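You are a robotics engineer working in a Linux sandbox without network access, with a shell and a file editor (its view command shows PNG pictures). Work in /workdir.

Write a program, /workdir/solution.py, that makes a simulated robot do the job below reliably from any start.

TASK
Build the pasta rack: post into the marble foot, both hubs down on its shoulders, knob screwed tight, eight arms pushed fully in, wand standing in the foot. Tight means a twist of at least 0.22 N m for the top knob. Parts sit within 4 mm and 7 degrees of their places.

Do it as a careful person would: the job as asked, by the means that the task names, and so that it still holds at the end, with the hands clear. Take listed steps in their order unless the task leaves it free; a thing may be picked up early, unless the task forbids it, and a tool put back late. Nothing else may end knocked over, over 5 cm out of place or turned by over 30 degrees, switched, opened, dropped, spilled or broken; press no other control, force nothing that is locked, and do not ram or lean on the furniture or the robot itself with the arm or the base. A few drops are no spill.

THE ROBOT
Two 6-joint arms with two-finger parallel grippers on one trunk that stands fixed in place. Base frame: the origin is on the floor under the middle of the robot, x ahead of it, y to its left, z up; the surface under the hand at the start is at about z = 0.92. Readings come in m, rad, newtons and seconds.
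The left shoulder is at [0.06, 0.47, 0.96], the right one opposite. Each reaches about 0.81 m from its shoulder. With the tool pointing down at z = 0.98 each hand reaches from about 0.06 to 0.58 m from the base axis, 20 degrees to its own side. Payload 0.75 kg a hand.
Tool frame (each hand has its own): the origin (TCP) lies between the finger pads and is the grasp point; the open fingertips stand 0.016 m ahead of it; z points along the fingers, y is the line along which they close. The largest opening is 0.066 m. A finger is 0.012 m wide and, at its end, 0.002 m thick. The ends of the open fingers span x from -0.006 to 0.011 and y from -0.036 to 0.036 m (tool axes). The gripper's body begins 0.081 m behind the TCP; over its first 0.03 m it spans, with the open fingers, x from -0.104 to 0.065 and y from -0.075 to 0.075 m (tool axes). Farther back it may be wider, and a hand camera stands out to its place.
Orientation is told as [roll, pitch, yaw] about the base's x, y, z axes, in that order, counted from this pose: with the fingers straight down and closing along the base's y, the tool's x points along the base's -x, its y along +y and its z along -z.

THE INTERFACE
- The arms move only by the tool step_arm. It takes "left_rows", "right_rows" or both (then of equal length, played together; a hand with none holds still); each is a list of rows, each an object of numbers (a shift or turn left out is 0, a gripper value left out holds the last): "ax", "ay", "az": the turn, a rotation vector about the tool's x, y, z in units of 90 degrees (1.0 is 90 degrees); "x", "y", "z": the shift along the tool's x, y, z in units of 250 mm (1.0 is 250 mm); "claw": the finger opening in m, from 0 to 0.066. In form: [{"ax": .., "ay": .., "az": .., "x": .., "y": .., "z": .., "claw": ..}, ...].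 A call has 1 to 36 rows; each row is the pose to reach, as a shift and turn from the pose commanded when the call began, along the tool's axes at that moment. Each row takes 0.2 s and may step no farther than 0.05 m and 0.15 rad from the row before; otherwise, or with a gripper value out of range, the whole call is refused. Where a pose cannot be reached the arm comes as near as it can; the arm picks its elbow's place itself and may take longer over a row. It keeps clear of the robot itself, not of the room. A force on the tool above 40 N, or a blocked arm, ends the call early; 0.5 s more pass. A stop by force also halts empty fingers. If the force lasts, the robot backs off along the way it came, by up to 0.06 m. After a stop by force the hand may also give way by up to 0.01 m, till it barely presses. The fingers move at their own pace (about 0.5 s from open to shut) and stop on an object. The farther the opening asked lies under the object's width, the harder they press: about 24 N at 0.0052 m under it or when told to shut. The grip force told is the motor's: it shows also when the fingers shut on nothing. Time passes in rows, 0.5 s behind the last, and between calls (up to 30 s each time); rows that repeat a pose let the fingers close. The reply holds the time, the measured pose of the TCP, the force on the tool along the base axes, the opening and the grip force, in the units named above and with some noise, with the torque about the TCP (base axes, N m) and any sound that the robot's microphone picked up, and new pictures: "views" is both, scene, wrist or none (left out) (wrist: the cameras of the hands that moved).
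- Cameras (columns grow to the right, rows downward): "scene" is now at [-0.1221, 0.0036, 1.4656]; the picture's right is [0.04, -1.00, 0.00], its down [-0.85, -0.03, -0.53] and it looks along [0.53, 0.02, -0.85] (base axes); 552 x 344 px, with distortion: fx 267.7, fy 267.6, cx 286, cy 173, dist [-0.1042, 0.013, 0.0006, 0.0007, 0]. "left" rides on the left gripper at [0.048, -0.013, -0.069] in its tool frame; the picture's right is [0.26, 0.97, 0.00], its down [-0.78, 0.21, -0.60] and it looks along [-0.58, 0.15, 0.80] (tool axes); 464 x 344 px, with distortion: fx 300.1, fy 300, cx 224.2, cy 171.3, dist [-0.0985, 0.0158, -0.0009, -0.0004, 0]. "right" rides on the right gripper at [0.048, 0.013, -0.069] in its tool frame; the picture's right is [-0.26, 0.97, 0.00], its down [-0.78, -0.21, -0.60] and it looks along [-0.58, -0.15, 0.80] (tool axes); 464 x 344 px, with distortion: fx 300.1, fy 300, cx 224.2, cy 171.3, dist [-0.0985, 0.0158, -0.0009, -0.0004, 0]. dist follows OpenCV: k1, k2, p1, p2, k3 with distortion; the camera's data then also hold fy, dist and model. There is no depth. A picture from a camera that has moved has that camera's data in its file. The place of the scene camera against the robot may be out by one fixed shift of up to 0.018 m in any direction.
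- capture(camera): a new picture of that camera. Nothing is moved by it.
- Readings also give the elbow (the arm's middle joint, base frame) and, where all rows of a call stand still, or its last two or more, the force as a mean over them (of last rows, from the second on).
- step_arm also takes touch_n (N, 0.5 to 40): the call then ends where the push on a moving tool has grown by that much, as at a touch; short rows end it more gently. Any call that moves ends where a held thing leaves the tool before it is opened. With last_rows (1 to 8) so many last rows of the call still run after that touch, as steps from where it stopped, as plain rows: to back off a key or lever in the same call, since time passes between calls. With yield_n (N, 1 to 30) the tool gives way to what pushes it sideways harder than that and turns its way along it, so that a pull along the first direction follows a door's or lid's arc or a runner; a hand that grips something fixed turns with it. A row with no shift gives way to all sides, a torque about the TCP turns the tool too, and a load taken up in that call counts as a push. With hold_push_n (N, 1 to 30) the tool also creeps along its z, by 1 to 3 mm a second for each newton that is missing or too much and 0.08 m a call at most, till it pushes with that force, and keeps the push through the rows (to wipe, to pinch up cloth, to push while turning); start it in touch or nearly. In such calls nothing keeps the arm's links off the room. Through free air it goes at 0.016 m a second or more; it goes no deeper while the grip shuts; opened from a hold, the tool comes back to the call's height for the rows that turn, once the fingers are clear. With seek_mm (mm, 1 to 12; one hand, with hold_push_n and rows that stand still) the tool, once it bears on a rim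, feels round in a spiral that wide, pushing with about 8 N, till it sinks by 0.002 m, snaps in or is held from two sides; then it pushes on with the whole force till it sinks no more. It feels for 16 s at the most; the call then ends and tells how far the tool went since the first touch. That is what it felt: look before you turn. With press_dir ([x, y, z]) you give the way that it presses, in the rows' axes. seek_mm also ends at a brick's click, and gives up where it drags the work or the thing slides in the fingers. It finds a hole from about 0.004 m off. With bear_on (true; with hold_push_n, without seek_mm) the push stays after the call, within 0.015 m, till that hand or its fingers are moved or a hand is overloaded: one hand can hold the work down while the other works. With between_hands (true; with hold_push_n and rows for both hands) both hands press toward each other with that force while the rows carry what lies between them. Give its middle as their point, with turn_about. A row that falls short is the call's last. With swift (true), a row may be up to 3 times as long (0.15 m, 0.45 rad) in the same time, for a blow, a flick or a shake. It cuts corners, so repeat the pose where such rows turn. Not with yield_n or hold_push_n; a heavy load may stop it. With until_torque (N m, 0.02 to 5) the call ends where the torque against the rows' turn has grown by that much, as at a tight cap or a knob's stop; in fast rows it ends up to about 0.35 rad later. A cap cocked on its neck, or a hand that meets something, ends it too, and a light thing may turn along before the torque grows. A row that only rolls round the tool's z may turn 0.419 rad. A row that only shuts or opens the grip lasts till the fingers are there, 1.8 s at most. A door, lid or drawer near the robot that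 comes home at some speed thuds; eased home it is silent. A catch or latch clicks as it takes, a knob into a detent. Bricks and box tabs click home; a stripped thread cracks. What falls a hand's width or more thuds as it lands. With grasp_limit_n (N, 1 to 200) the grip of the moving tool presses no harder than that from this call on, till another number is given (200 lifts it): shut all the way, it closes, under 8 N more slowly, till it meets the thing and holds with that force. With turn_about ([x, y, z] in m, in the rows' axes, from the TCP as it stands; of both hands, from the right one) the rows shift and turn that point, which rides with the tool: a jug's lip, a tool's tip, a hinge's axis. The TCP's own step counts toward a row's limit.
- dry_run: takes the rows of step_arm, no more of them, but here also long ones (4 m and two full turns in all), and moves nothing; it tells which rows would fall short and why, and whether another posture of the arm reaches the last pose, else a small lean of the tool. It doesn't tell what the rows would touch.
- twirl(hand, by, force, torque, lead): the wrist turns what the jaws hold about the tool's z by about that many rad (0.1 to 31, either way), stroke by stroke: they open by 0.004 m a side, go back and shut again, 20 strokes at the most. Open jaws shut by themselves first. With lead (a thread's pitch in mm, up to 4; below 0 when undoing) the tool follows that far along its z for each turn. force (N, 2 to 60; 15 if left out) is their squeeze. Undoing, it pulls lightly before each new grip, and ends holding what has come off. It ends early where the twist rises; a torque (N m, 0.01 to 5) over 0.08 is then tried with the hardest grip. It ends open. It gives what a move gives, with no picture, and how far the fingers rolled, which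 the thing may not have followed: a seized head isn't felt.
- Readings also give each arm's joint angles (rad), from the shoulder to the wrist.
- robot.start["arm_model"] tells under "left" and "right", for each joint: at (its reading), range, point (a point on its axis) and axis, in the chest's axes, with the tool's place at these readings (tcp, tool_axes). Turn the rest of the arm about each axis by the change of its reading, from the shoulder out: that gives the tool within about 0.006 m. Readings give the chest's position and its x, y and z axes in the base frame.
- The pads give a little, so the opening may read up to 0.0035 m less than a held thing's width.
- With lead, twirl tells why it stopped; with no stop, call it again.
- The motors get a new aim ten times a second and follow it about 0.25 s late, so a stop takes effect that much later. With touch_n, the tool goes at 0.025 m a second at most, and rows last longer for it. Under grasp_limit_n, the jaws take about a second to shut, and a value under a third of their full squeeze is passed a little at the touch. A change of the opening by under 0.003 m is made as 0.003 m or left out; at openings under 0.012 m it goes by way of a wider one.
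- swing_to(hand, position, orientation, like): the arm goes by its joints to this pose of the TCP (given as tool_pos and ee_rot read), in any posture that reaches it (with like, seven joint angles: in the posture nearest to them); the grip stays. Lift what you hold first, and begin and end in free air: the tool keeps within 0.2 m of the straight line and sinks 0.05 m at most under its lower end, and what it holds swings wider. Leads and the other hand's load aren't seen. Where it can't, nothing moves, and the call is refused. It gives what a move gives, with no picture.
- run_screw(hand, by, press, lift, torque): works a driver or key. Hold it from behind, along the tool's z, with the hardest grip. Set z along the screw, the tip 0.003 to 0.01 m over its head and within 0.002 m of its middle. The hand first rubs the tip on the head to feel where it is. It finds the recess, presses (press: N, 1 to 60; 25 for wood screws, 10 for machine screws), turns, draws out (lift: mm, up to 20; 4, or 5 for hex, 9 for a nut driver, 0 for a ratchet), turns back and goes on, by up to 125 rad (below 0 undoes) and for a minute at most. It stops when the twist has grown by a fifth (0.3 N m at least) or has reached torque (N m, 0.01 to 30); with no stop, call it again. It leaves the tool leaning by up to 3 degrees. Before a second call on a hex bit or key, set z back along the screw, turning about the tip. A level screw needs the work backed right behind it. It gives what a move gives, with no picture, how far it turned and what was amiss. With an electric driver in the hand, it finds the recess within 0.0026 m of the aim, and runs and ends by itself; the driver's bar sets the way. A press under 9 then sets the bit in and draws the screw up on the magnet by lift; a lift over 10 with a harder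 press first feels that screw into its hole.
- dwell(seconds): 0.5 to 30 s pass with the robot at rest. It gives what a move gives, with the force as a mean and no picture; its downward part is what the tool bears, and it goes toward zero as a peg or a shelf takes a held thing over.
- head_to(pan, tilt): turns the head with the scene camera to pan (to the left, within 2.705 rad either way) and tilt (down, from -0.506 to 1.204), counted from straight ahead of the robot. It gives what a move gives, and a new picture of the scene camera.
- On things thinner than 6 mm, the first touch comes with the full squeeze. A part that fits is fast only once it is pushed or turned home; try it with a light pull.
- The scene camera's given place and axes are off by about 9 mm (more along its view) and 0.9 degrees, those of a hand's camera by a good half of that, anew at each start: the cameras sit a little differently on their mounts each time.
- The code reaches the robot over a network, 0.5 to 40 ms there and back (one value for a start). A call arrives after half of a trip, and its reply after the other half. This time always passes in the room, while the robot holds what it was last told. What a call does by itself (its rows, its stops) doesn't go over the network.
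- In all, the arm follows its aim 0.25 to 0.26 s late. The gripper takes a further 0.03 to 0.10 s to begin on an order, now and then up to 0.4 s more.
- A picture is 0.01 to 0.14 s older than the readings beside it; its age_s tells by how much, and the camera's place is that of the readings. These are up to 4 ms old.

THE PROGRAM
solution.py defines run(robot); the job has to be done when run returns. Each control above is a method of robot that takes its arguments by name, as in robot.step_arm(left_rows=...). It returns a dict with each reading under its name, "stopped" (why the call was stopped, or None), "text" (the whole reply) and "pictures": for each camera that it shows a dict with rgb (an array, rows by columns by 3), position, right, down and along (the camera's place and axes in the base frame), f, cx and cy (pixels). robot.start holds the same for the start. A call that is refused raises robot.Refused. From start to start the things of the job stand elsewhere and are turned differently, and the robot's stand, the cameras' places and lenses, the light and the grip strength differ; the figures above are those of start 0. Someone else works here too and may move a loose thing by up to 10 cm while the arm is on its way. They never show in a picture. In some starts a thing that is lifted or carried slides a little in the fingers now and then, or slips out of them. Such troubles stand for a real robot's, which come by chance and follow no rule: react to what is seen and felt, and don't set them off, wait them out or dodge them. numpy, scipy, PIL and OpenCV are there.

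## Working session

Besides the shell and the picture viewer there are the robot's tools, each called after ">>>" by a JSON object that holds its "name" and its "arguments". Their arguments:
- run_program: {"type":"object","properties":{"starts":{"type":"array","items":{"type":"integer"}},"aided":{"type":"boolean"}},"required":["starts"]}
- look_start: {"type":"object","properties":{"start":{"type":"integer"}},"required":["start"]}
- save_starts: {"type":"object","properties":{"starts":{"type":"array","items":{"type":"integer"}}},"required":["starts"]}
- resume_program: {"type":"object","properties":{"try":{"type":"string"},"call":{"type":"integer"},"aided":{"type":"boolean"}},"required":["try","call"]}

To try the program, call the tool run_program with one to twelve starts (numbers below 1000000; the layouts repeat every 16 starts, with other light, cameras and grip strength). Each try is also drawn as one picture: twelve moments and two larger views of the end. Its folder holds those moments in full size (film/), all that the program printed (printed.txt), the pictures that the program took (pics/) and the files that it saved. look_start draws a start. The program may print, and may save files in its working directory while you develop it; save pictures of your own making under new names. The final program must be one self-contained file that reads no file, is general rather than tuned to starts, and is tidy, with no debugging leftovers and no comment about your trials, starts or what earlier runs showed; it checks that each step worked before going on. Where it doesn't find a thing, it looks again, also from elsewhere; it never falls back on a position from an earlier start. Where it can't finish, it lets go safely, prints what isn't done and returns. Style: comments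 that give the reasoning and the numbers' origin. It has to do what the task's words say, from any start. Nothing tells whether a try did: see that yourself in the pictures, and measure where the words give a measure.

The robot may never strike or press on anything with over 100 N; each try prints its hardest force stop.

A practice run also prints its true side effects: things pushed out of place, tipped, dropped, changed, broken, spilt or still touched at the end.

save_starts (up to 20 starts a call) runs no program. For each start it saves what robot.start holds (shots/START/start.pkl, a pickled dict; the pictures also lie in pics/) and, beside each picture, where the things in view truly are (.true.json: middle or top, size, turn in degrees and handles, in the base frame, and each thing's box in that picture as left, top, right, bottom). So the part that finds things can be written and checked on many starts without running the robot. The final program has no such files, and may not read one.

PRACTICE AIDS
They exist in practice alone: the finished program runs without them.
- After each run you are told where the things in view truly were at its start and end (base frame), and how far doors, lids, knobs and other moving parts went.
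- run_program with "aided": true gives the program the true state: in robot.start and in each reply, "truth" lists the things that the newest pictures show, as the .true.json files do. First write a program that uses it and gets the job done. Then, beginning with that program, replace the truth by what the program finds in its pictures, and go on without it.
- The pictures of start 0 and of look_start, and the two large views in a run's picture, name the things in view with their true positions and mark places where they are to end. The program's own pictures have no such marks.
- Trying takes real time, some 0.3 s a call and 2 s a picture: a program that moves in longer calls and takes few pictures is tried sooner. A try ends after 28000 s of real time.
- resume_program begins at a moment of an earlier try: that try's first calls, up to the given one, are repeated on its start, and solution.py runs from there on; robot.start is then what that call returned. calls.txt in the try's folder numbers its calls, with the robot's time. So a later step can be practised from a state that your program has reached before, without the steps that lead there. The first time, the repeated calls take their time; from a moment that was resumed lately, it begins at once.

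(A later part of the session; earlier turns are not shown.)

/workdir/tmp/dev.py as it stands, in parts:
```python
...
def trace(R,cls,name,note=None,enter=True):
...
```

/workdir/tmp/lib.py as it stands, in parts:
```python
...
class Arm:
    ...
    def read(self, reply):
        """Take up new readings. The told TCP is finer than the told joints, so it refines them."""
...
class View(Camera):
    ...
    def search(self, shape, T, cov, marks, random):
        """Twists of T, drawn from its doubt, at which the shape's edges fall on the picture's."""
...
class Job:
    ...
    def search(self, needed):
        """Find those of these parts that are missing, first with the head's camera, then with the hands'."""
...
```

```bash
cd /workdir && cat > tmp/p10.py <<'EOF'
import glob,re,sys,json,numpy as np
def state(ts):
    hubs={t[0][0]:t for t in ts if 'hub' in t[0]}; out={}
    for t in ts:
        if t[0]=='rack arm':
            k='p' if t[1][2]<1.19 else 'd'
            if k not in hubs: continue
            h=hubs[k]; d=(np.array(t[1])-h[1])*1e3; r=np.hypot(*d[:2]); a=np.degrees(np.arctan2(d[1],d[0]))
            s1=r*np.radians((a-h[2]+45)%90-45); s2=(t[2]-h[2]+45)%90-45
            out[k,round((a-h[2])/90)%4]=((s1+s2)/2,r,a)
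    return out
for run in sys.argv[1:]:
  own=[];oth=[]
  for f in sorted(glob.glob(f'/workdir/runs/{run}_start*/trace.txt')):
    T=[(n,state(ts)) for n,ts in map(json.loads,open(f.replace('trace.txt','truth.jsonl')))]
    hd={}; L=open(f).read().splitlines(); ev=[]
    for l in L:
        if m:=re.search(r'c fit (rod \d) @(\w+) hub:(-?\d+)',l): hd[m[1]]=(m[2][0],float(m[3]))
        if m:=re.search(r'^ *(\d+) .*close_in (rod \d) <.*in rod',l): ev.append((int(m[1]),m[2]))
    for i,(n,rod) in enumerate(ev):
        lo=ev[i-1][0] if i else n-25; hi=ev[i+1][0] if i+1<len(ev) else 1e9
        A={};B={}
        for k,s in T:
            if lo<k<=n: A.update(s)
            if n<k<=hi: B={**s,**B}
        for key in A:
            if key in B:
                mine=key[0]==hd[rod][0] and abs((A[key][2]-hd[rod][1]+180)%360-180)<20
                (own if mine else oth).append([A[key][0],B[key][0],A[key][1],B[key][1]])
  own,oth=np.array(own),np.array(oth); d=oth[:,1]-oth[:,0]
  print(run,'own',len(own),'rms after',np.sqrt((own[:,1]**2).mean()).round(2),'same',(own[:,1]*np.sign(own[:,0])).mean().round(2),'r',own[:,2].mean().round(2),own[:,3].mean().round(2),'| others',len(oth),'rms change',d.std().round(2),'>1.3:',(abs(d)>1.3).mean().round(3),'dr',(oth[:,3]-oth[:,2]).mean().round(3))
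EOF
python3 tmp/p10.py 029 031; awk '/ inspect/{f=1} f' runs/031_start94/trace.txt | grep -E "is_crooked" | sed -E 's/ +/ /g; s/\[ /[/' | awk '{printf "%s:%s(%s,%s) ",$6,substr($8,1,1),$10,$11; if(NR%8==0)print ""}';  echo; awk '/ inspect/{f=1} f' runs/031_start95/trace.txt | grep -E "is_crooked" | sed -E 's/ +/ /g; s/\[ /[/' | awk '{printf "%s:%s(%s,%s) ",$6,substr($8,1,1),$10,$11; if(NR%8==0)print ""}'; echo;  awk '/ inspect/{f=1} f' runs/031_start89/trace.txt | grep -E "is_crooked" | sed -E 's/ +/ /g; s/\[ /[/' | awk '{printf "%s:%s(%s,%s) ",$6,substr($8,1,1),$10,$11; if(NR%8==0)print ""}'
```

```text
029 own 46 rms after 1.31 same 0.43 r 82.89 82.88 | others 320 rms change 6.2 >1.3: 0.019 dr -1.094
031 own 90 rms after 1.19 same 0.47 r 83.02 82.94 | others 624 rms change 0.57 >1.3: 0.014 dr -0.005
8:F(-1.6,0.5) 7:F(-0.2,0.9) 5:T(1.7,0.9) 3:T(-2.,1.8) 1:T(3.,0.6) 2:F(-0.2,0.8) 4:F(0.3,0.8) 6:F(1.4,0.9) 
8:F(-1.4,1.) 7:F(-0.5,1.3) 5:F(0.7,0.2) 3:T(-2.,0.9) 1:T(-1.8,0.7) 2:F(-0.1,1.2) 4:F(0.1,1.2) 6:F(1.4,0.7) 
8:T(-1.7,0.8) 7:F(-0.5,0.6) 5:T(1.5,1.8) 3:F(0.5,1.1) 1:F(-0.5,0.9) 2:F(0.1,1.1) 4:F(0.7,-0.2) 6:F(1.5,0.6) 
8:T(-2.9,1.) 7:F(0.5,0.7) 5:F(0.5,1.3) 3:T(2.7,1.3) 1:F(-0.1,0.7) 2:F(0.3,1.5) 4:F(0.3,1.6) 6:T(0.7,2.) 
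8:T(-3.6,0.5) 7:F(0.,0.8) 5:F(0.4,0.9) 3:F(-0.2,1.) 1:F(-0.,0.8) 2:F(0.3,1.1) 4:F(0.4,-1.4) 6:T(1.8,2.) 
8:F(0.6,1.) 7:F(-0.,-2.) 5:F(0.1,-1.9) 3:F(0.,1.1) 1:F(-0.3,0.8) 2:F(0.6,0.1) 4:F(0.7,1.) 6:F(0.2,1.3) 

8:T(-1.6,1.5) 7:T(-2.6,0.) 5:T(-2.5,0.7) 3:F(0.7,1.) 1:F(-0.7,0.2) 2:T(-2.7,0.7) 4:F(0.2,1.) 6:T(1.5,1.5) 
8:T(-2.5,1.) 7:T(-2.3,1.6) 5:F(0.,1.1) 3:T(1.9,1.5) 1:F(-1.,0.9) 2:F(-0.4,1.) 4:F(0.3,0.8) 6:F(-1.2,0.4) 
8:F(-0.5,1.) 7:T(-1.5,1.4) 5:F(-0.3,0.6) 3:T(1.7,1.) 1:F(-1.1,0.5) 2:F(-1.3,1.2) 4:F(0.4,1.2) 6:F(0.2,0.9) 
8:F(-0.,0.8) 7:F(-0.1,0.9) 5:F(-0.,0.7) 3:F(0.2,0.4) 1:F(-1.1,0.9) 2:T(-2.1,1.3) 4:F(0.2,1.4) 6:F(-0.4,0.2) 
8:F(-0.4,1.3) 7:F(-0.,0.4) 5:F(-0.1,0.7) 3:F(0.3,1.1) 1:F(-0.8,0.8) 2:T(1.3,2.3) 4:F(-0.3,0.6) 6:F(-0.1,1.) 
8:F(-0.3,0.9) 7:F(-0.3,0.7) 5:F(0.,0.9) 3:F(-0.2,0.6) 1:F(-0.1,-0.) 2:F(0.6,1.1) 4:F(0.2,1.1) 6:F(-0.6,0.8) 

7:F(-0.5,1.4) 8:T(2.2,0.7) 6:T(-1.7,0.8) 4:T(0.3,1.8) 2:T(-2.1,-0.9) 1:T(-2.7,1.5) 3:F(0.1,-0.) 5:T(2.6,0.2) 
7:T(-2.4,1.3) 8:F(0.7,0.2) 6:F(-0.7,0.8) 4:F(-0.5,0.7) 2:T(-2.1,1.4) 1:F(1.1,0.7) 3:F(0.2,0.3) 5:F(-0.7,1.1) 
7:T(-2.,1.) 8:F(-0.1,1.4) 6:T(-2.1,1.) 4:T(-1.3,1.9) 2:T(-1.5,1.7) 1:F(0.6,0.8) 3:F(-0.6,1.5) 5:F(-0.2,0.7) 
7:F(-0.1,1.2) 8:F(-0.4,1.3) 6:F(0.6,1.1) 4:F(-0.7,1.5) 2:F(0.2,1.) 1:F(1.2,0.9) 3:F(-0.4,1.) 5:F(-1.,0.9) 
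```

```bash
cd /workdir && wc -l src/*.py && cat src/l_job.py
```

```text
   109 src/a_math.py
   180 src/b_shapes.py
   194 src/c_belief.py
   132 src/d_space.py
   125 src/e_motion.py
   364 src/f_vision.py
   163 src/g_finding.py
   161 src/h_parts.py
   472 src/i_hands.py
   132 src/j_fitting.py
   100 src/k_screwing.py
   295 src/l_job.py
  2427 total
# ---------------------------------------------------------------------------------------------
# The job. What is to do next is read off the parts' state, so a setback only undoes its own step.
# ---------------------------------------------------------------------------------------------

class Job:
    TRIES = 12      # for each step

    def __init__(self, robot):
        self.hands = Hands(robot)
        self.kit, self.eyes, self.motion, self.arms = self.hands.kit, self.hands.eyes, self.hands.motion, self.hands.arms
        self.calibrated, self.failures, self.straightened = set(), Counter(), Counter()
        # A ValueError comes of numbers that make no sense, such as a pose out of reach.
        self.troubles = (Stuck, robot.Refused, ValueError)

    def todo(self):
        """The parts that aren't home yet, each with its seat, in the task's order."""
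        kit = self.kit
        # The rods lie on the right, and a hand has to get at them from above: so the ones nearest
        # to the rack are taken first, and the holes on that side are filled last. A rod that has
        # fallen may lie across others and goes before them, unless it gives trouble.
        holes = [hole for hole in kit.holes if not any(rod.seat is hole for rod in kit.rods)]
        if kit.dark.seat:
            holes.sort(key=lambda hole: -(hole.parent.pose() @ hole.local)[:3, 2] @ (0.7, 0.7, 0))
        rods = sorted((rod for rod in kit.rods if not rod.home),
                      key=lambda rod: (not rod.seat, rod.parent not in self.arms, self.failures[rod] // 3, rod.parent is kit.rest))
        pairs = [(part, kit.seats[part]) for part in (kit.post, kit.pale, kit.dark, kit.knob)]
        pairs += [(rod, rod.seat or holes.pop(0)) for rod in rods] + [(kit.wand, kit.seats[kit.wand])]
        return [(part, seat) for part, seat in pairs if not part.home]

    def build(self):
        setbacks = Counter()
        while max(setbacks.values(), default=0) < self.TRIES:
            step, part = len(self.todo()), None
            self.hands.whim = min(0.15 * setbacks[step], 0.5)
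            try:
                self.loosen_up()
                if setbacks[step] == self.TRIES // 2:
                    self.unload()       # a new grip changes every posture that follows
                self.get_ready()
                if not step:
                    return self.inspect()
                part, seat = self.todo()[0]
                self.fit(part, seat)
            except self.troubles as trouble:
                print(f'Setback: {trouble}.')
                setbacks[step] += 1
                self.failures[part] += 1
                if isinstance(trouble, Lost):
                    self.doubt(trouble.thing)

    # ----- getting ready, from any state that a setback may have left -----

    def loosen_up(self):
        """Notice what has slipped out, and take the fingers off what they aren't to hold."""
        hands = self.hands
        hands.kept_free = []
        for arm in self.arms:
            for part in hands.held(arm):
                if not hands.holds(arm):
                    part.drop()
            if not hands.held(arm):
                self.motion.fingers(arm, max(arm.claw, arm.opening))
                hands.back_off(arm, 0.012)

    def unload(self):
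        for part in self.kit.parts:
            if part.parent in self.arms:
                self.hands.put_down(part)

    def get_ready(self):
        hands = self.hands
        if not self.eyes.head.known:
            # Pan 0 and tilt 0.72 show all of the table that the arms reach.
            self.motion.take(hands.robot.head_to(pan=0.0, tilt=0.72))
            self.eyes.place_head(self.motion.reply['pictures']['scene'])
        for arm in self.arms:
            if arm not in self.calibrated:
                self.search([self.kit.foot])
                self.calibrate(arm)
        # The loose parts are up to 38 mm high; none is left when the wand is to be watched from low down.
        hands.headroom = 0.042 if len(self.todo()) > 1 else 0.0
        for part in self.kit.parts:
            if part.sought and part.parent in self.arms:
                part.sought = False
                hands.examine(part)
        self.search(self.kit.parts)

    def doubt(self, thing):
        """A thing wasn't seen. One that belongs to the rack has only shifted; another is searched for."""
        if thing.seat or (thing is self.kit.foot and self.kit.post.seat):
            for member in thing.joined():
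                member.loosen(3)
        else:
            thing.sought = True

    def search(self, needed):
        """Find those of these parts that are missing, first with the head's camera, then with the hands'."""
        if not any(part.missing for part in needed):
            return
        self.go_home()
        strays = [part for part in needed if part.sought and part.known and part.grips]
        view = self.eyes.capture(self.eyes.head)
        self.scan(view, [part for part in self.kit.parts if part not in strays])
        # From that far it can't be told how a stray part lies, only where the hands should look first.
        take_back = self.eyes.remember()
        hints = [part.centre() for part in strays if find(self.eyes, view, part, stray=True)]
        take_back()
        views = self.hand_views(hints + [part.centre() for part in strays] + hints)
        while any(part.missing for part in needed) and (view := next(views, None)):
            self.scan(view, [part for part in self.kit.parts if part not in strays])
            take_back = self.eyes.remember()
            found = next((part for part in strays if part.sought and find(self.eyes, view, part, stray=True)), None)
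            if found and not self.hands.survey(view.eye, found):
                take_back()
        # One that was missed in its seat, but lies nowhere else, is looked for there again.
        for part in strays:
            part.sought &= not part.seat
        if any(part.missing for part in needed):
            raise Stuck('not found: ' + ', '.join(part.name for part in needed if part.missing))

    def scan(self, view, parts):
        """Search one view for those of these parts that are sought."""
        for part in parts:
            if part.sought and find(self.eyes, view, part):
                for rod in self.kit.rods[::-1]:
                    if rod.parent is part:
                        self.eyes.measure(view, rod)

    def hand_views(self, first):
        """Views from above of these points, and then of all the table."""
        hands = self.hands
        grid = [(x, way * y, TABLE) for x, y in ((0.35, 0.1), (0.5, 0.1), (0.35, 0.35), (0.52, 0.35), (0.35, 0.55)) for way in (-1, 1)]
        for point in np.array(first + grid):
            arm = self.arm_at(point)
            postures = self.high_viewpoints(arm, point)
            if len(postures):
                steepness = -(arm.pose(postures) @ arm.lens())[:, 2, 2]
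                hands.go_to_look(arm, postures[(steepness + 0.1 * hands.random.normal(size=len(postures))).argmax()])
                yield self.eyes.capture(arm)

    def arm_at(self, point):
        return self.arms[int(point[1] < 0)]

    def high_viewpoints(self, arm, point):
        """An arm that isn't calibrated yet may be 30 mm off, so these keep well clear."""
        postures = self.hands.viewpoints(arm, point, (0.26, 0.32), 200)
        return postures[self.hands.space(arm, WIDE_OPEN).gaps(postures) > 0.035] if len(postures) else postures

    def calibrate(self, arm):
        """Learn an arm's errors by looking at the foot, and at parts on its own side, in five
        unlike postures. If the foot isn't met, a wrong fit has come before: all is taken back."""
        hands, foot = self.hands, self.kit.foot
        near = sorted((part for part in self.kit.parts if not part.missing and part.stuff),
                      key=lambda part: norm(part.centre() - arm.shoulder[:3, 3]))
        take_back, past = self.eyes.remember(), [arm.q]
        for target in (foot, foot, near[min(2, len(near) - 1)], foot, near[0]):
            postures = self.high_viewpoints(arm, target.centre())
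            if not len(postures):
                continue
            unlike = np.argsort(np.min([abs(postures - q) @ SWEEP for q in past], 0))
            hands.go(arm, postures[unlike[int(0.7 * len(unlike)) * (len(past) > 1)]], WIDE_OPEN)
            past.append(arm.q)
            if not self.eyes.look(arm, [target], 0) and target is foot:
                take_back()
                raise Lost(foot)
        hands.go(arm, HOME, shoo=False)
        self.calibrated.add(arm)

    # ----- the steps -----

    def fit(self, part, seat):
        if part.seat is None:
            fitting = Fitting(self.hands, part, seat, self.hands.fetch(part, seat))
            fitting.stage()
            fitting.insert(seat.gates)
        if not self.sits(part):
            self.push_again(part)
            if not self.sits(part):
                raise Stuck(f'the {part.name} stands proud of its seat')
        if part is self.kit.knob:
            self.tighten()
        part.home = True

    def tighten(self):
        kit = self.kit
        twist = Screwing(self.hands).tighten()
        # The twist turns post and hubs as far as their square holes let them, and maybe the foot.
        for turned in (kit.foot, kit.post, kit.pale, kit.dark):
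            turned.loosen(3)
        kit.knob.lodge(kit.knob.seat, -THREAD * MM, 2 * MM)
        if not self.sits(kit.knob, -THREAD * MM):
            raise Stuck('the knob is firm, but not down on the hub')
        print(f'The knob held against {twist:.2f} N m.')

    def push_again(self, part):
        """Grip a part that stands proud of its seat, and push it on."""
        seat, choice = part.seat, max(self.hands.picks(part, level=False), key=lambda choice: choice.score, default=None)
        if not choice:
            raise Stuck(f'neither hand can get at the {part.name}')
        self.hands.take(part, choice)
        fitting = Fitting(self.hands, part, seat, choice._replace(tool=seat.parent.pose() @ seat.local @ inverse(part.local())))
        fitting.insert([gate for gate in seat.gates if gate < fitting.height() + 3 * MM])

    def sits(self, part, height=0.0):
        """Look whether a part is down to this height in its seat, well within the task's 4 mm and 7
        degrees. A look may take something behind the part for its end, so it takes two to say no."""
        hands, seat, near = self.hands, part.seat, self.arm_at(part.centre())
        low, half = min(part.offset()[2], height), seat.gates[0] / 2
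        noes = []
        for eye, where, doubt in ((near, low, 2 * MM), (near, low + 2 * MM, 3 * MM), (hands.other(near), half, half)):
            part.lodge(seat, where, doubt)
            shown = part in hands.watch(eye, part, seat.parent, part.centre(), 0.7 * MM, anew=where > low)
            if shown and hands.belief.cov[part.slot, part.slot][2, 2] < (1.5 * MM) ** 2:
                if part.offset()[2] < height + 2.5 * MM and norm(part.offset()[3:5]) < 6 * DEG:
                    return True
                noes.append(part.offset()[2])
                if len(noes) == 2:
                    return False
        part.lodge(seat, max(noes, default=low), 2 * MM)
        if not noes:
            part.sought = True
            raise Stuck(f'the {part.name} does not show in its seat')
        return False

    def inspect(self):
        """Each push has jolted the rods that were in before, so see that all are still in place."""
        touched = True
        while touched:
            touched, crooked = False, []
            for rod in sorted(self.kit.rods, key=lambda rod: heading(rod.pose()[:3, 2])):
                if not self.sits(rod):
                    raise Stuck(f'the {rod.name} has come out a little')
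                rod.home = True
                if self.is_crooked(rod):
                    crooked.append(rod)
                    self.straightened[rod] += 1
                    touched |= self.straightened[rod] <= 4 and self.straighten(rod)
        for rod in crooked:
            print(f'The {rod.name} is in its hole, but could not be set quite straight.')

    def is_crooked(self, rod):
        """A rod has 3.3 degrees of play in its hole and hangs down by that, which puts its middle 3.3 mm
        low, and lower still if it isn't fully in. Of the task's 4 mm that leaves 2.2 mm to the side or
        1.5 mm outward; 0.6 mm of each is kept for the cameras' error. Near that, look more closely."""
        def share():
            _, side, out = rod.offset()[:3] / MM
            return np.hypot(side / 1.6, max(out - 0.9, 0) / 0.9)    # one that is fully in shows as 0.9 mm out
        if 0.7 < share() < 1.5:
            self.hands.watch(self.arm_at(rod.centre()), rod, rod.parent, rod.centre(), 0.5 * MM, anew=True)
        return share() > 1

    def straighten(self, rod):
        """Pinch a seated rod lightly, swing it straight and slide it home; gives whether a hand gets there. It is
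        kept within its play all along, so that the rack isn't rocked and the other rods stay as they are."""
        hands, placed, choices = self.hands, rod.pose(), []
        lift = 2.5 * MM * UP        # it hangs at the lower end of its play
        for arm in self.arms:
            space = hands.space(arm, PINCHES.opening, (), touched=[rod], alone=True)
            tools = shifted(placed @ spins(48)[:, None] @ PINCHES.poses, lift)
            choices += hands.choices(arm, PINCHES, tools, lambda T: [(T @ BACK, space), (T, space)]).values()
        choice = max(choices, key=lambda choice: choice.score, default=None)
        if not choice:
            return False
        hands.approach(rod, choice)
        choice = hands.close_in(rod, choice._replace(placed=placed))
        try:
            self.motion.fingers(choice.arm, 6.5 * MM, 4)        # 3.5 mm under its width, for half the full squeeze
            pinched = hands.between_pads(rod, choice._replace(placed=shifted(choice.placed, lift)))
            # The hand may stop a little short, so the way in is made longer by a third.
            straight = twisted(rod.parent.pose() @ rod.seat.local, rod.offset() * [1, 0, -1 / 3, 0, 1, 0])
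            self.motion.settle(choice.arm, shifted(straight, lift) @ inverse(pinched), 0.7 * MM, tries=4)
        finally:
            rod.parent.loosen(1)
            hands.let_go(choice.arm)
        return True

    def go_home(self):
        for arm in self.arms:
            self.hands.go(arm, HOME, None if self.hands.held(arm) else WIDE_OPEN)

    def finish(self):
        """Put down what is still held, get the hands clear, and tell what isn't done."""
        for step in (self.loosen_up, self.unload, self.go_home):
            try:
                step()
            except self.troubles as trouble:
                print(f'Setback: {trouble}.')
        for part, _ in self.todo():
            print(f'Not done: the {part.name}.')


def run(robot):
    job = Job(robot)
    job.build()
    job.finish()
```

```bash
cd /workdir && cat build.py && cat tmp/end30.py && cat tmp/ed.py && diff -r src tmp/src_031 && echo same
```

```text
"""python3 build.py [dev_main]  -> solution.py (dev: imports the library, runs tmp/<dev_main>.py)"""
import sys,glob
src='\n\n'.join(open(f).read().rstrip('\n')+'\n' for f in sorted(glob.glob('/workdir/src/*.py')))
open('/workdir/tmp/lib.py','w').write(src)
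if len(sys.argv)>1:
    if sys.argv[1]=='final': open('/workdir/solution.py','w').write(src)
    else: open('/workdir/solution.py','w').write(src+'\n\n'+open('/workdir/tmp/dev.py').read()+'\n\n'+open(f'/workdir/tmp/{sys.argv[1]}.py').read())
import numpy as np
# start: (pale xy, pale yaw, dark xy, dark yaw, rods [(x,y,z,yaw)], foot xy, foot yaw, wand xyz)
D={
86:((420,1),86,(420,1),-50,[(483,53,1223,-140),(426,83,1159,-94),(366,63,1223,130),(473,-62,1223,-49),(337,8,1159,-4),(413,-82,1158,-95),(357,-54,1223,41)],(420,0),86,(475,48,1008)),
87:((366,-8),-166,(366,-8),-32,[(411,61,1224,-123),(447,12,1158,13),(346,72,1159,-76),(437,-52,1224,-32),(296,36,1223,-32),(385,-89,1158,103),(286,-27,1159,-167),(321,-78,1223,57)],(366,-8),102,(407,54,1008)),
88:((403,11),112,(403,11),-24,[(437,87,1223,66),(371,87,1159,114),(478,-24,1225,-25),(328,45,1224,-24),(434,-66,1159,112),(327,-20,1159,22),(369,-64,1224,65)],(403,11),-69,(373,-54,1009)),
89:((415,-3),-159,(415,-3),158,[(445,75,1225,-111),(492,27,1159,-159),(384,74,1159,112),(492,-33,1223,-22),(338,29,1223,-22),(444,-80,1159,111),(338,-33,1158,-159),(383,-79,1224,67)],(415,-2),-157,(347,26,1008)),
90:((434,-26),92,(434,-26),47,[(491,33,1224,-134),(431,57,1159,92),(494,-84,1224,-43),(372,29,1224,-42),(438,-109,1158,-87),(351,-30,1159,-178),(378,-87,1223,48)],(434,-27),2,(488,-76,1008)),
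91:((417,18),160,(417,18),-63,[(492,55,1223,26),(446,96,1158,70),(496,-10,1158,-19),(379,92,1223,117),(454,-55,1224,-63),(339,45,1159,-19),(389,-61,1158,70),(343,-20,1223,28)],(417,18),-106,(352,-16,1008)),
92:((462,-23),-9,(462,-24),37,[(529,25,1223,-144),(474,58,1159,-98),(544,-35,1159,-7),(412,42,1224,-52),(513,-89,1224,-52),(381,-10,1158,-10),(450,-105,1159,82),(397,-74,1223,37)],(463,-23),82,(521,21,1008)),
93:((374,-8),-131,(374,-8),95,[(428,54,1159,-131),(457,-1,1224,-176),(367,74,1224,-85),(436,-62,1159,-41),(311,46,1160,139),(382,-90,1224,95),(292,-15,1225,4),(319,-70,1159,-131)],(374,-8),50,None),
94:((409,-43),86,(410,-42),-138,[(471,13,1224,-138),(415,40,1159,86),(492,-49,1159,176),(355,20,1224,131),(466,-103,1224,-47),(325,-35,1158,-6),(404,-125,1159,-93),(348,-98,1223,42)],(409,-42),-93,(354,-91,1008)),
95:((406,-2),-12,(406,-2),34,[(475,44,1224,-146),(422,80,1159,79),(487,-18,1159,169),(360,67,1224,-57),(450,-72,1224,-58),(325,14,1158,-11),(388,-85,1158,78),(336,-47,1224,33)],(406,-2),-101,(344,-44,1008)),
96:((381,0),107,(381,0),-119,[(422,73,1223,61),(460,24,1159,-164),(357,80,1159,106),(454,-40,1224,-28),(309,40,1224,-28),(404,-79,1159,107),(301,-23,1159,-164),(340,-72,1224,60)],(381,0),16,(445,-35,1008)),
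97:((426,-10),-114,(426,-10),-70,[(458,67,1159,-113),(503,21,1223,23),(396,68,1224,110),(502,-42,1159,-22),(349,23,1158,-23),(453,-88,1223,109),(348,-39,1223,-159),(392,-85,1159,66)],(426,-10),66,(494,17,1008)),
}
for s,(p,py,d,dy,rods,f,fy,w) in D.items():
    out=[]
    for x,y,z,yaw in rods:
        c,h,z0=(p,py,1162) if z<1200 else (d,dy,1227)
        v=np.array([x-c[0],y-c[1]]); a=np.degrees(np.arctan2(v[1],v[0])); e=(a-h+45)%90-45
        r=np.hypot(*v); ey=(yaw-h+45)%90-45
        out.append(f'{r:.1f}/{r*np.radians(e):+.1f}/{ey:+d}/{z-z0}')
    ww=''
    if w:
        v=np.array(w[:2])-f; t=np.radians(fy); ww=f'wand {v[0]*np.cos(t)+v[1]*np.sin(t):.1f},{-v[0]*np.sin(t)+v[1]*np.cos(t):.1f}'
    print(s,' '.join(out),ww)
def sub(p,*pairs):
    p='/workdir/'+p; s=open(p).read()
    for a,b in pairs:
        assert a in s,(p,a); s=s.replace(a,b)
    open(p,'w').write(s)
def between(p,a,b,new):
    p='/workdir/'+p; s=open(p).read(); i=s.index(a); j=len(s) if b is None else s.index(b,i)
    open(p,'w').write(s[:i]+new+s[j:])
same
```

```bash
cd /workdir && cat src/a_math.py src/b_shapes.py src/c_belief.py
```

```text
from collections import Counter, namedtuple
from functools import lru_cache
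from itertools import product

import cv2
import numpy as np
from scipy.linalg import block_diag
from scipy.spatial.transform import Rotation

MM = 0.001
DEG = np.pi / 180
UP = np.array([0.0, 0.0, 1.0])
TABLE = 0.92


# ---------------------------------------------------------------------------------------------
# Poses: 4 x 4 matrices. A "twist" is [shift, rotation vector] in the pose's own axes.
# ---------------------------------------------------------------------------------------------

def turn(axis, angle):
    """The pose (or a stack of them) that is turned about the x, y or z axis."""
    angle = np.asarray(angle, float)
    i, j = {'x': (1, 2), 'y': (2, 0), 'z': (0, 1)}[axis]
    T = np.tile(np.eye(4), angle.shape + (1, 1))
    T[..., i, i] = T[..., j, j] = np.cos(angle)
    T[..., j, i] = np.sin(angle)
    T[..., i, j] = -T[..., j, i]
    return T


def spins(count):
    return turn('z', np.arange(count) * 2 * np.pi / count)


def pose(position=(0, 0, 0), rotation=None):
    position = np.asarray(position, float)
    T = np.tile(np.eye(4), position.shape[:-1] + (1, 1))
    T[..., :3, 3] = position
    if rotation is not None:
        T[..., :3, :3] = rotation
    return T


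def rot_exp(vector):
    return Rotation.from_rotvec(vector).as_matrix()


def rot_log(matrix):
    return Rotation.from_matrix(matrix).as_rotvec()


def inverse(T):
    back = np.swapaxes(T[..., :3, :3], -1, -2)
    return pose(-(back @ T[..., :3, 3:])[..., 0], back)


def carry(T, points):
    return np.asarray(points, float) @ T[:3, :3].T + T[:3, 3]


def shifted(T, shift):
    """T moved by a shift that is given in the outer frame."""
    return pose(T[..., :3, 3] + shift, T[..., :3, :3])


def twisted(T, twist):
    return T @ pose(twist[..., :3], rot_exp(twist[..., 3:]))


def twist_between(A, B):
    D = inverse(A) @ B
    return np.concatenate([D[..., :3, 3], rot_log(D[..., :3, :3])], -1)


def adjoint(T):
    """Takes a small twist in T's axes to the outer frame, told about that frame's origin."""
    R, A = T[:3, :3], np.zeros((6, 6))
    A[:3, :3] = A[3:, 3:] = R
    A[:3, 3:] = np.cross(T[:3, 3], R.T).T
    return A


def axes_along(z, x):
    """The rotation whose z axis is z and whose x axis comes nearest to x."""
    z = unit(z)
    y = unit(np.cross(z, x))
    return np.stack([np.cross(y, z), y, np.broadcast_to(z, y.shape)], -1)


def spread(shift, angle):
    """Six standard deviations of a twist, from mm and degrees."""
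    return np.r_[np.broadcast_to(shift, 3) * MM, np.broadcast_to(angle, 3) * DEG]


def norm(v):
    return np.linalg.norm(v, axis=-1)


def unit(v):
    v = np.asarray(v, float)
    return v / np.maximum(norm(v), 1e-12)[..., None]


def wrap(angle, period=2 * np.pi):
    return (angle + period / 2) % period - period / 2


def heading(v):
    return np.arctan2(v[..., 1], v[..., 0])
# ---------------------------------------------------------------------------------------------
# Shapes. All sizes are in mm here and were measured in close pictures of the parts.
# ---------------------------------------------------------------------------------------------

class Shape:
    """Edges for the cameras to look for, and boxes for what it hides or may bump into."""

    def __init__(self, girth=1000):
        self.girth = girth * MM          # its smallest width, by which a camera tells its distance
        self.points, self.tangents = np.zeros((0, 3)), np.zeros((0, 3))
        self.boxes, self.halves, self.rounds = np.zeros((0, 4, 4)), np.zeros((0, 3)), np.zeros(0, bool)
        self.profile = self.sides = None

    def edge(self, points, tangents):
        self.points = np.vstack([self.points, points * MM])
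        self.tangents = np.vstack([self.tangents, np.broadcast_to(unit(tangents), points.shape)])

    def line(self, a, b, count):
        a, b = np.array(a, float), np.array(b, float)
        self.edge(a + (0.05 + 0.9 * (np.arange(count)[:, None] + 0.5) / count) * (b - a), b - a)

    def square(self, width, z, count, yaw=0.0):
        corners = carry(turn('z', yaw), [(x * width / 2, y * width / 2, z) for x, y in CORNERS])
        for i in range(4):
            self.line(corners[i - 1], corners[i], count)

    def ring(self, T, radius, count):
        around = turn('z', np.arange(count) * 2 * np.pi / count)
        self.edge(carry(T, radius * around[:, :3, 0]), around[:, :3, 1] @ T[:3, :3].T)

    def box(self, low, high, yaw=0.0, round_=False):
        low, high = np.array(low) * MM, np.array(high) * MM
        self.boxes = np.concatenate([self.boxes, [turn('z', yaw) @ pose((low + high) / 2)]])
        self.halves, self.rounds = np.vstack([self.halves, (high - low) / 2]), np.r_[self.rounds, round_]
        return self

    def drum(self, radius, z0, z1):
        return self.box((-radius, -radius, z0), (radius, radius, z1), round_=True)

    def block(self, width, z0, z1, across, along, rims, yaw=0.0):
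        for z in rims:
            self.square(width, z, across, yaw)
        for x, y in CORNERS:
            ends = [(x * width / 2, y * width / 2, z) for z in (z0, z1)]
            self.line(*carry(turn('z', yaw), ends), along)
        self.box((-width / 2, -width / 2, z0), (width / 2, width / 2, z1), yaw)

    def lathe(self, profile, spacing, around):
        """A turned shape from (radius, z) corners, of which only the outline is looked for."""
        self.profile, sides = np.array(profile) * MM, []
        for (r0, z0), (r1, z1) in zip(profile, profile[1:]):
            count = int((z1 - z0) / spacing + 0.7)
            for t in (np.arange(count) + 0.5) / max(count, 1):
                sides.append(((r0 + t * (r1 - r0)) * MM, (z0 + t * (z1 - z0)) * MM, (r1 - r0) / (z1 - z0)))
        self.sides = np.array(sides)
        for radius, z in profile:
            self.ring(pose(z * UP), radius, around)
        return self

    def corners(self, T):
        """Sixteen points round each of its boxes and drums, at the pose T."""
        square = np.repeat(CORNERS, 2, 0)
        rims = np.where(self.rounds[:, None, None], spins(8)[:, :2, 0], square)
        points = np.concatenate([np.insert(rims, 2, z, -1) for z in (-1, 1)], 1) * self.halves[:, None]
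        boxes = T @ self.boxes
        return points @ np.swapaxes(boxes[:, :3, :3], 1, 2) + boxes[:, None, :3, 3]

    def core(self, points):
        """For points on a turned shape, points that lie well within it."""
        inset = 0.7 * self.profile[:, 0].min()
        return np.c_[0.3 * points[:, :2], np.clip(points[:, 2], self.profile[0, 1] + inset, self.profile[-1, 1] - inset)]

    def outline(self, eye):
        """Points on the edges and their directions, for an eye at this place."""
        if self.profile is None:
            return self.points, self.tangents
        points, tangents = [self.points], [self.tangents]
        r, z, slope = self.sides.T
        graze = (r + slope * (eye[2] - z)) / max(norm(eye[:2]), 1e-6)
        for way in (1, -1):
            a = heading(eye) + way * np.arccos(np.clip(graze, -1, 1))
            points.append(np.c_[r * np.cos(a), r * np.sin(a), z][abs(graze) < 0.97])
            tangents.append(unit(np.c_[slope * np.cos(a), slope * np.sin(a), np.ones_like(a)])[abs(graze) < 0.97])
        points, tangents = np.vstack(points), np.vstack(tangents)
        # A point is on the outline if the line of sight through it misses the body.
        along = self.profile[:, 0].max() * np.sinh(np.linspace(-3, 3, 25)) / 4
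        sight = points[:, None] + along[:, None] * unit(points - eye)[:, None]
        radii, heights = self.profile.T
        depth = np.minimum(np.interp(sight[..., 2], heights, radii) - norm(sight[..., :2]),
                           np.minimum(sight[..., 2] - heights[0], heights[-1] - sight[..., 2]))
        keep = depth.max(1) < 0.1 * MM
        return points[keep], tangents[keep]


CORNERS = ((1, 1), (-1, 1), (-1, -1), (1, -1))
FOOT_TOP, TENON, SHOULDERS, POST_TOP, STUD_TIP = 35, 28, (220, 285), 314, 328
WAND_HOLE = (52, -52)
HUB, HUB_TOP, ROD, WAND, KNOB_TOP = 64, 30, 140, 165, 38
THREAD = 6      # the knob slides down the stud till it is this far over the hub; then the thread begins


def foot_shape():
    shape = Shape(150)
    shape.block(150, 0, FOOT_TOP, 14, 3, (0, FOOT_TOP))
    shape.square(19, FOOT_TOP, 4)
    shape.ring(pose(WAND_HOLE + (FOOT_TOP,)), 5.4, 10)
    return shape


def post_shape():
    """From the tenon's end up. The last square step is turned by 45 degrees."""
    shape = Shape(26)
    shape.block(17.7, 0, TENON, 3, 4, (0,))
    shape.block(26, TENON, SHOULDERS[0], 3, 16, (TENON, SHOULDERS[0]))
    shape.block(19.6, *SHOULDERS, 3, 8, SHOULDERS[1:])
    shape.block(12.8, SHOULDERS[1], POST_TOP, 2, 4, (POST_TOP,), 45 * DEG)
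    return shape.drum(3, POST_TOP, STUD_TIP)


def hub_shape(hole):
    """About its middle, for it is the same either way up."""
    shape = Shape(45)
    shape.block(HUB, -HUB_TOP / 2, HUB_TOP / 2, 8, 4, (-HUB_TOP / 2, HUB_TOP / 2))
    for way in (1, -1):
        shape.square(hole, way * HUB_TOP / 2, 4)
    for k in range(4):
        shape.ring(turn('z', k * np.pi / 2) @ pose((HUB / 2, 0, 0)) @ turn('y', np.pi / 2), 5.7, 10)
    return shape


def rod_shape():
    shape = Shape(11).drum(5.5, -ROD / 2, ROD / 2)
    return shape.lathe([(4.05, -ROD / 2), (5.5, 2 - ROD / 2), (5.5, ROD / 2 - 2), (4.05, ROD / 2)], 9, 12)


def wand_shape():
    """About its middle, the head at +z."""
    shape = Shape(10).drum(5, -WAND / 2, 55).drum(7, 55, WAND / 2)
    return shape.lathe([(3.3, -WAND / 2), (4.95, -80.5), (4.95, 52.3), (7.0, 56.8), (7.0, 78.6), (4.4, WAND / 2)], 9, 12)


def knob_shape():
    shape = Shape(30).drum(12, 0, 6).drum(9, 6, 18).drum(17, 18, KNOB_TOP)
    return shape.lathe([(11.9, 0), (11.9, 2.7), (9, 8.3), (9.1, 15), (15.8, 21.1), (17, 31.9), (12, 38.4)], 3, 24)


def rest_shape():
    """The rods lie along its x axis, across two rails."""
    shape = Shape().box((-50, -155, 0), (50, 155, 4))
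    for way in (1, -1):
        shape.box((way * 35 - 4, -155, 4), (way * 35 + 4, 155, 21))
    return shape


@lru_cache(64)
def fingers_shape(width):
    """Both fingers at this opening (m), in tool axes. The lines are their outlines in their own
    camera, and the hulls what they cover there."""
    shape = Shape()
    shape.hulls = []
    for way in (1, -1):
        def place(*points):
            return (np.array(points) + (0, width / MM / 2, 0)) * (1, way, 1)
        shape.line(*place((8.74, 2.10, 15), (15.91, 17.03, -20)), 14)
        shape.line(*place((9, -0.09, 15.34), (0.5, -0.09, 15.34)), 5)
        shape.line(*place((-1.09, -0.18, 15), (-19.11, 4.85, -35)), 14)
        for x0, x1, thick, z0, z1 in ((-2.5, 11, 3.5, 12, 16), (-5, 12, 5.5, 7, 12), (-8, 13, 10, -4, 7),
                                      (-14, 17, 17, -20, -4), (-21, 25, 28, -45, -20), (-21, 32, 36, -81, -45)):
            shape.box(*np.sort(place((x0, 0, z0), (x1, thick, z1)), 0))
        shape.hulls += [MM * place((10.5, -1, 16), (10.5, 2, 16), (-1, -1, 16), (-1, 2, 16),
                                   (25, -1, -45), (25, 21, -45), (-21, -1, -55), (-10, 21, -55)),
                        MM * place(*[(x, y, z) for x, z in ((25, -43), (32, -52), (25, -70), (0, -70)) for y in (-1, 34)])]
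    return shape


# The arm's links, each in its own frame. The gripper's body is as the task tells it.
UPPER_ARM = Shape().box((-40, -50, 0), (75, 50, 345))
FOREARM = Shape().box((-40, -50, -35), (40, 50, 325))
GRIPPER = Shape().box((-40, -75, -115), (40, 75, -81)).box((-104, -35, -140), (0, 35, -81))
GRIPPER.box((0, -35, -125), (65, 35, -69)).box((-45, -50, -225), (45, 50, -115))
# ---------------------------------------------------------------------------------------------
# What the robot believes. The arms are several degrees off their readings, so their errors, the
# cameras' mounts and the places of all parts are estimated together, in one Kalman filter.
# ---------------------------------------------------------------------------------------------

class Belief:
    def __init__(self):
        self.mean, self.cov = np.zeros(0), np.zeros((0, 0))

    def enrol(self, sigmas):
        slot = slice(len(self.mean), len(self.mean) + len(sigmas))
        self.mean = np.pad(self.mean, (0, len(sigmas)))
        self.cov = np.pad(self.cov, (0, len(sigmas)))
        self.fade(slot, 0.0, np.diag(np.square(sigmas)))
        return slot

    def fade(self, slot, keep, doubt):
        """Keep this share of what is known of a slot, and add new doubt."""
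        self.mean[slot] *= keep
        self.cov[slot] *= keep
        self.cov[:, slot] *= keep
        self.cov[slot, slot] += doubt


class Thing:
    """A part. Its pose is held in its parent's frame: a hand, another part or (None) the room."""

    def __init__(self, belief, name, shape):
        self.belief, self.name, self.shape = belief, name, shape
        self.slot = belief.enrol(np.zeros(6))
        self.parent = self.anchor = self.play = self.seat = None
        self.sought = True      # not seen where it was last; it still counts as in the way there
        self.askew = False      # has fallen, and may lie on top of other things

    @property
    def known(self):
        return self.anchor is not None and getattr(self.parent, 'known', True)

    @property
    def missing(self):
        return self.sought or not self.known

    def put(self, parent, local, doubt, play=np.zeros(6), frame=np.eye(4)):
        """Doubt: how well this pose is known. Play: how a small knock moves it. Both are standard
        deviations in a frame that is given in the thing's own."""
        self.parent, self.anchor, self.seat, self.sought, self.askew = parent, local, None, False, False
        doubt, self.play = (adjoint(frame) @ np.diag(s ** 2) @ adjoint(frame).T for s in (doubt, play))
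        self.belief.fade(self.slot, 0.0, doubt)

    def loosen(self, knocks):
        self.belief.fade(self.slot, 1.0, knocks ** 2 * self.play)

    def joined(self):
        """It and what it is seated in, down to the foot: a knock at it may move any of these."""
        return [self] + (self.parent.joined() if self.seat else [])

    def shake(self):
        """The doubt that one knock adds to its pose, in its own axes."""
        carries = [(adjoint(inverse(self.pose()) @ member.pose()), member.play) for member in self.joined()]
        return sum(A @ play @ A.T for A, play in carries)

    def local(self):
        return twisted(self.anchor, self.belief.mean[self.slot])

    def pose(self):
        return self.parent.pose() @ self.local() if self.parent else self.local()

    def jacobian(self):
        """How its pose follows the belief, as twists in the base frame."""
        J = self.parent.jacobian() if self.parent else np.zeros((6, len(self.belief.mean)))
        J[:, self.slot] += adjoint(self.pose())
        return J


# The chain of either arm, from robot.start["arm_model"]; the right is the left's mirror image.
# The readings have a seventh joint, the third, that never moves.
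SIDES = {'left': -1, 'right': 1}
MOVING = [0, 1, 3, 4, 5, 6]
ELBOW, FORE, HAND = np.array([0.059549, 0, 0.3]), 0.3, 0.1997
ELBOW_KINK = np.arctan2(ELBOW[0], ELBOW[2])
# The joints' ranges less 0.05 rad for their lag; the elbow also stays 0.13 rad short of straight.
LOWEST = np.array([-3.0, -1.76, ELBOW_KINK + 0.13, -3.0, -1.78, -3.0])
HIGHEST = np.array([3.0, 1.17, 3.05, 3.0, 2.15, 3.0])
FINGERS_DOWN = np.diag([-1.0, 1.0, -1.0])
WIDE_OPEN = 0.066


def links(side, q):
    """The frames behind each of the six joints, from the shoulder; the last is the tool's."""
    q = np.moveaxis(np.asarray(q, float), -1, 0)
    waist = turn('z', side * q[0])
    upper = waist @ turn('y', q[1])
    fore = upper @ pose(ELBOW) @ turn('y', q[2])
    rolled = fore @ pose(FORE * UP) @ turn('z', side * q[3])
    bent = rolled @ turn('y', q[4])
    return waist, upper, fore, rolled, bent, bent @ turn('z', side * q[5]) @ pose(HAND * UP)


def postures(side, T):
    """The two sets of joint angles (elbow up, wrist either way) for a tool pose, or NaN."""
    wrist = T[..., :3, 3] - HAND * T[..., :3, 2]
    out, upper = norm(wrist[..., :2]), norm(ELBOW)
    fold = ((wrist ** 2).sum(-1) - upper ** 2 - FORE ** 2) / (2 * upper * FORE)
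    fold = np.arccos(np.where(abs(fold) < 1, fold, np.nan))
    lean = np.arctan2(out, wrist[..., 2]) - np.arctan2(FORE * np.sin(fold), upper + FORE * np.cos(fold))
    M = inverse(turn('z', heading(wrist)) @ turn('y', lean + fold)) @ T
    return np.stack([np.stack([
        side * heading(wrist), lean - ELBOW_KINK, fold + ELBOW_KINK,
        side * np.arctan2(way * M[..., 1, 2], way * M[..., 0, 2]),
        way * np.arccos(np.clip(M[..., 2, 2], -1, 1)),
        side * np.arctan2(way * M[..., 2, 1], -way * M[..., 2, 0])], -1) for way in (1, -1)], -2)


def joint_twists(side, frames):
    """What a turn of each joint does, as twists in the frames' outer frame."""
    axes = np.array([f[:3, k] * (side if k == 2 else 1) for f, k in zip(frames, (2, 1, 1, 2, 1, 2))])
    return np.c_[np.cross([f[:3, 3] for f in frames], axes), axes].T


class Arm:
    # What is left over after joint offsets and the shoulder's place: it changes with the posture.
    SLOP = spread(0.45, 0.1)
    # The cameras' nominal places on the grippers, as the readings give them.
    MOUNTS = {'left': pose((0.04813, -0.01279, -0.06997), rot_exp([-0.54348, -0.41855, 1.26322])),
              'right': pose((0.04801, 0.01254, -0.06979), rot_exp([-0.44817, -0.58284, 1.75862]))}

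    def __init__(self, belief, name):
        self.belief, self.name, self.side = belief, name, SIDES[name]
        self.shoulder = pose((0.06, -0.47 * self.side, 0.96))
        self.offsets = belief.enrol(np.array([1.2, 1.0, 1.2, 3.0, 3.0, 3.5]) * DEG)
        self.base = belief.enrol(spread(5, (0.45, 0.45, 0)))
        self.slop = belief.enrol(self.SLOP)
        self.mount = belief.enrol(spread((3.5, 4, 7), 0.45))
        self.fingers = Thing(belief, 'fingers', None)
        self.fingers.put(self, np.eye(4), spread(0.05, 0.02))
        self.q = self.aim = self.width = self.grip = self.force = self.moment = None
        self.claw = self.opening = self.held_width = WIDE_OPEN

    def read(self, reply):
        """Take up new readings. The told TCP is finer than the told joints, so it refines them."""
        told = {key[len(self.name) + 1:]: value for key, value in reply.items() if key.startswith(self.name + '_')}
        q = np.array(told['joint angles'])[MOVING]
        frames = [self.shoulder @ f for f in links(self.side, q)]
        tool = pose(told['tool_pos'], Rotation.from_euler('xyz', told['ee_rot']).as_matrix() @ FINGERS_DOWN)
        weight = 1 / spread(0.08, 0.04)
        J = adjoint(inverse(frames[-1])) @ joint_twists(self.side, frames) * weight[:, None]
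        q += np.linalg.solve(J.T @ J + np.eye(6) / 0.0006 ** 2, J.T @ (weight * twist_between(frames[-1], tool)))
        if self.q is not None:
            keep = np.exp(-norm(q - self.q) / 1.5)
            self.belief.fade(self.slop, keep, np.diag(self.SLOP ** 2) * (1 - keep ** 2))
        self.q, self.width, self.grip = q, told['gripper_width'], told['finger_force']
        self.force, self.moment = np.array(told.get('mean force', told['wrist_force'])), np.array(told['moment'])
        self.fingers.shape = fingers_shape(self.width)

    def true_base(self):
        return twisted(self.shoulder, self.belief.mean[self.base])

    def frames(self, q):
        base = self.true_base()
        return [base @ f for f in links(self.side, q + self.belief.mean[self.offsets])]

    def pose(self, q=None):
        """Where the tool truly is at these readings."""
        return twisted(self.frames(self.q if q is None else q)[-1], self.belief.mean[self.slop])

    def jacobian(self, q=None):
        frames = self.frames(self.q if q is None else q)
        J = np.zeros((6, len(self.belief.mean)))
        J[:, self.offsets] = joint_twists(self.side, frames)
        J[:, self.base] = adjoint(self.shoulder)
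        J[:, self.slop] = adjoint(frames[-1])
        return J

    def lens(self):
        return twisted(self.MOUNTS[self.name], self.belief.mean[self.mount])

    def solve(self, T):
        """The two readings at which the tool truly is at T; NaN for one that is out of range."""
        slop = twisted(np.eye(4), self.belief.mean[self.slop])
        q = wrap(postures(self.side, inverse(self.true_base()) @ T @ inverse(slop)) - self.belief.mean[self.offsets])
        return np.where(((q > LOWEST) & (q < HIGHEST)).all(-1, keepdims=True), q, np.nan)

    def solve_near(self, T, q):
        """The reading for T in the posture of q, or NaN."""
        both = self.solve(T)
        gaps = np.nan_to_num(abs(both - q[..., None, :]).max(-1), nan=9.0)
        best = np.take_along_axis(both, gaps.argmin(-1)[..., None, None], -2)[..., 0, :]
        return np.where(gaps.min(-1)[..., None] < 1.4, best, np.nan)

    def ease(self, q):
        """How far (rad) a posture is from joint stops and from a straight wrist or elbow."""
        true = q + self.belief.mean[self.offsets]
        return np.nan_to_num(np.min([(q - LOWEST).min(-1), (HIGHEST - q).min(-1), true[..., 2] - LOWEST[2],
                                     abs(true[..., 4]) - 0.15, abs(q[..., 4]) - 0.15], 0), nan=-1.0)
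```

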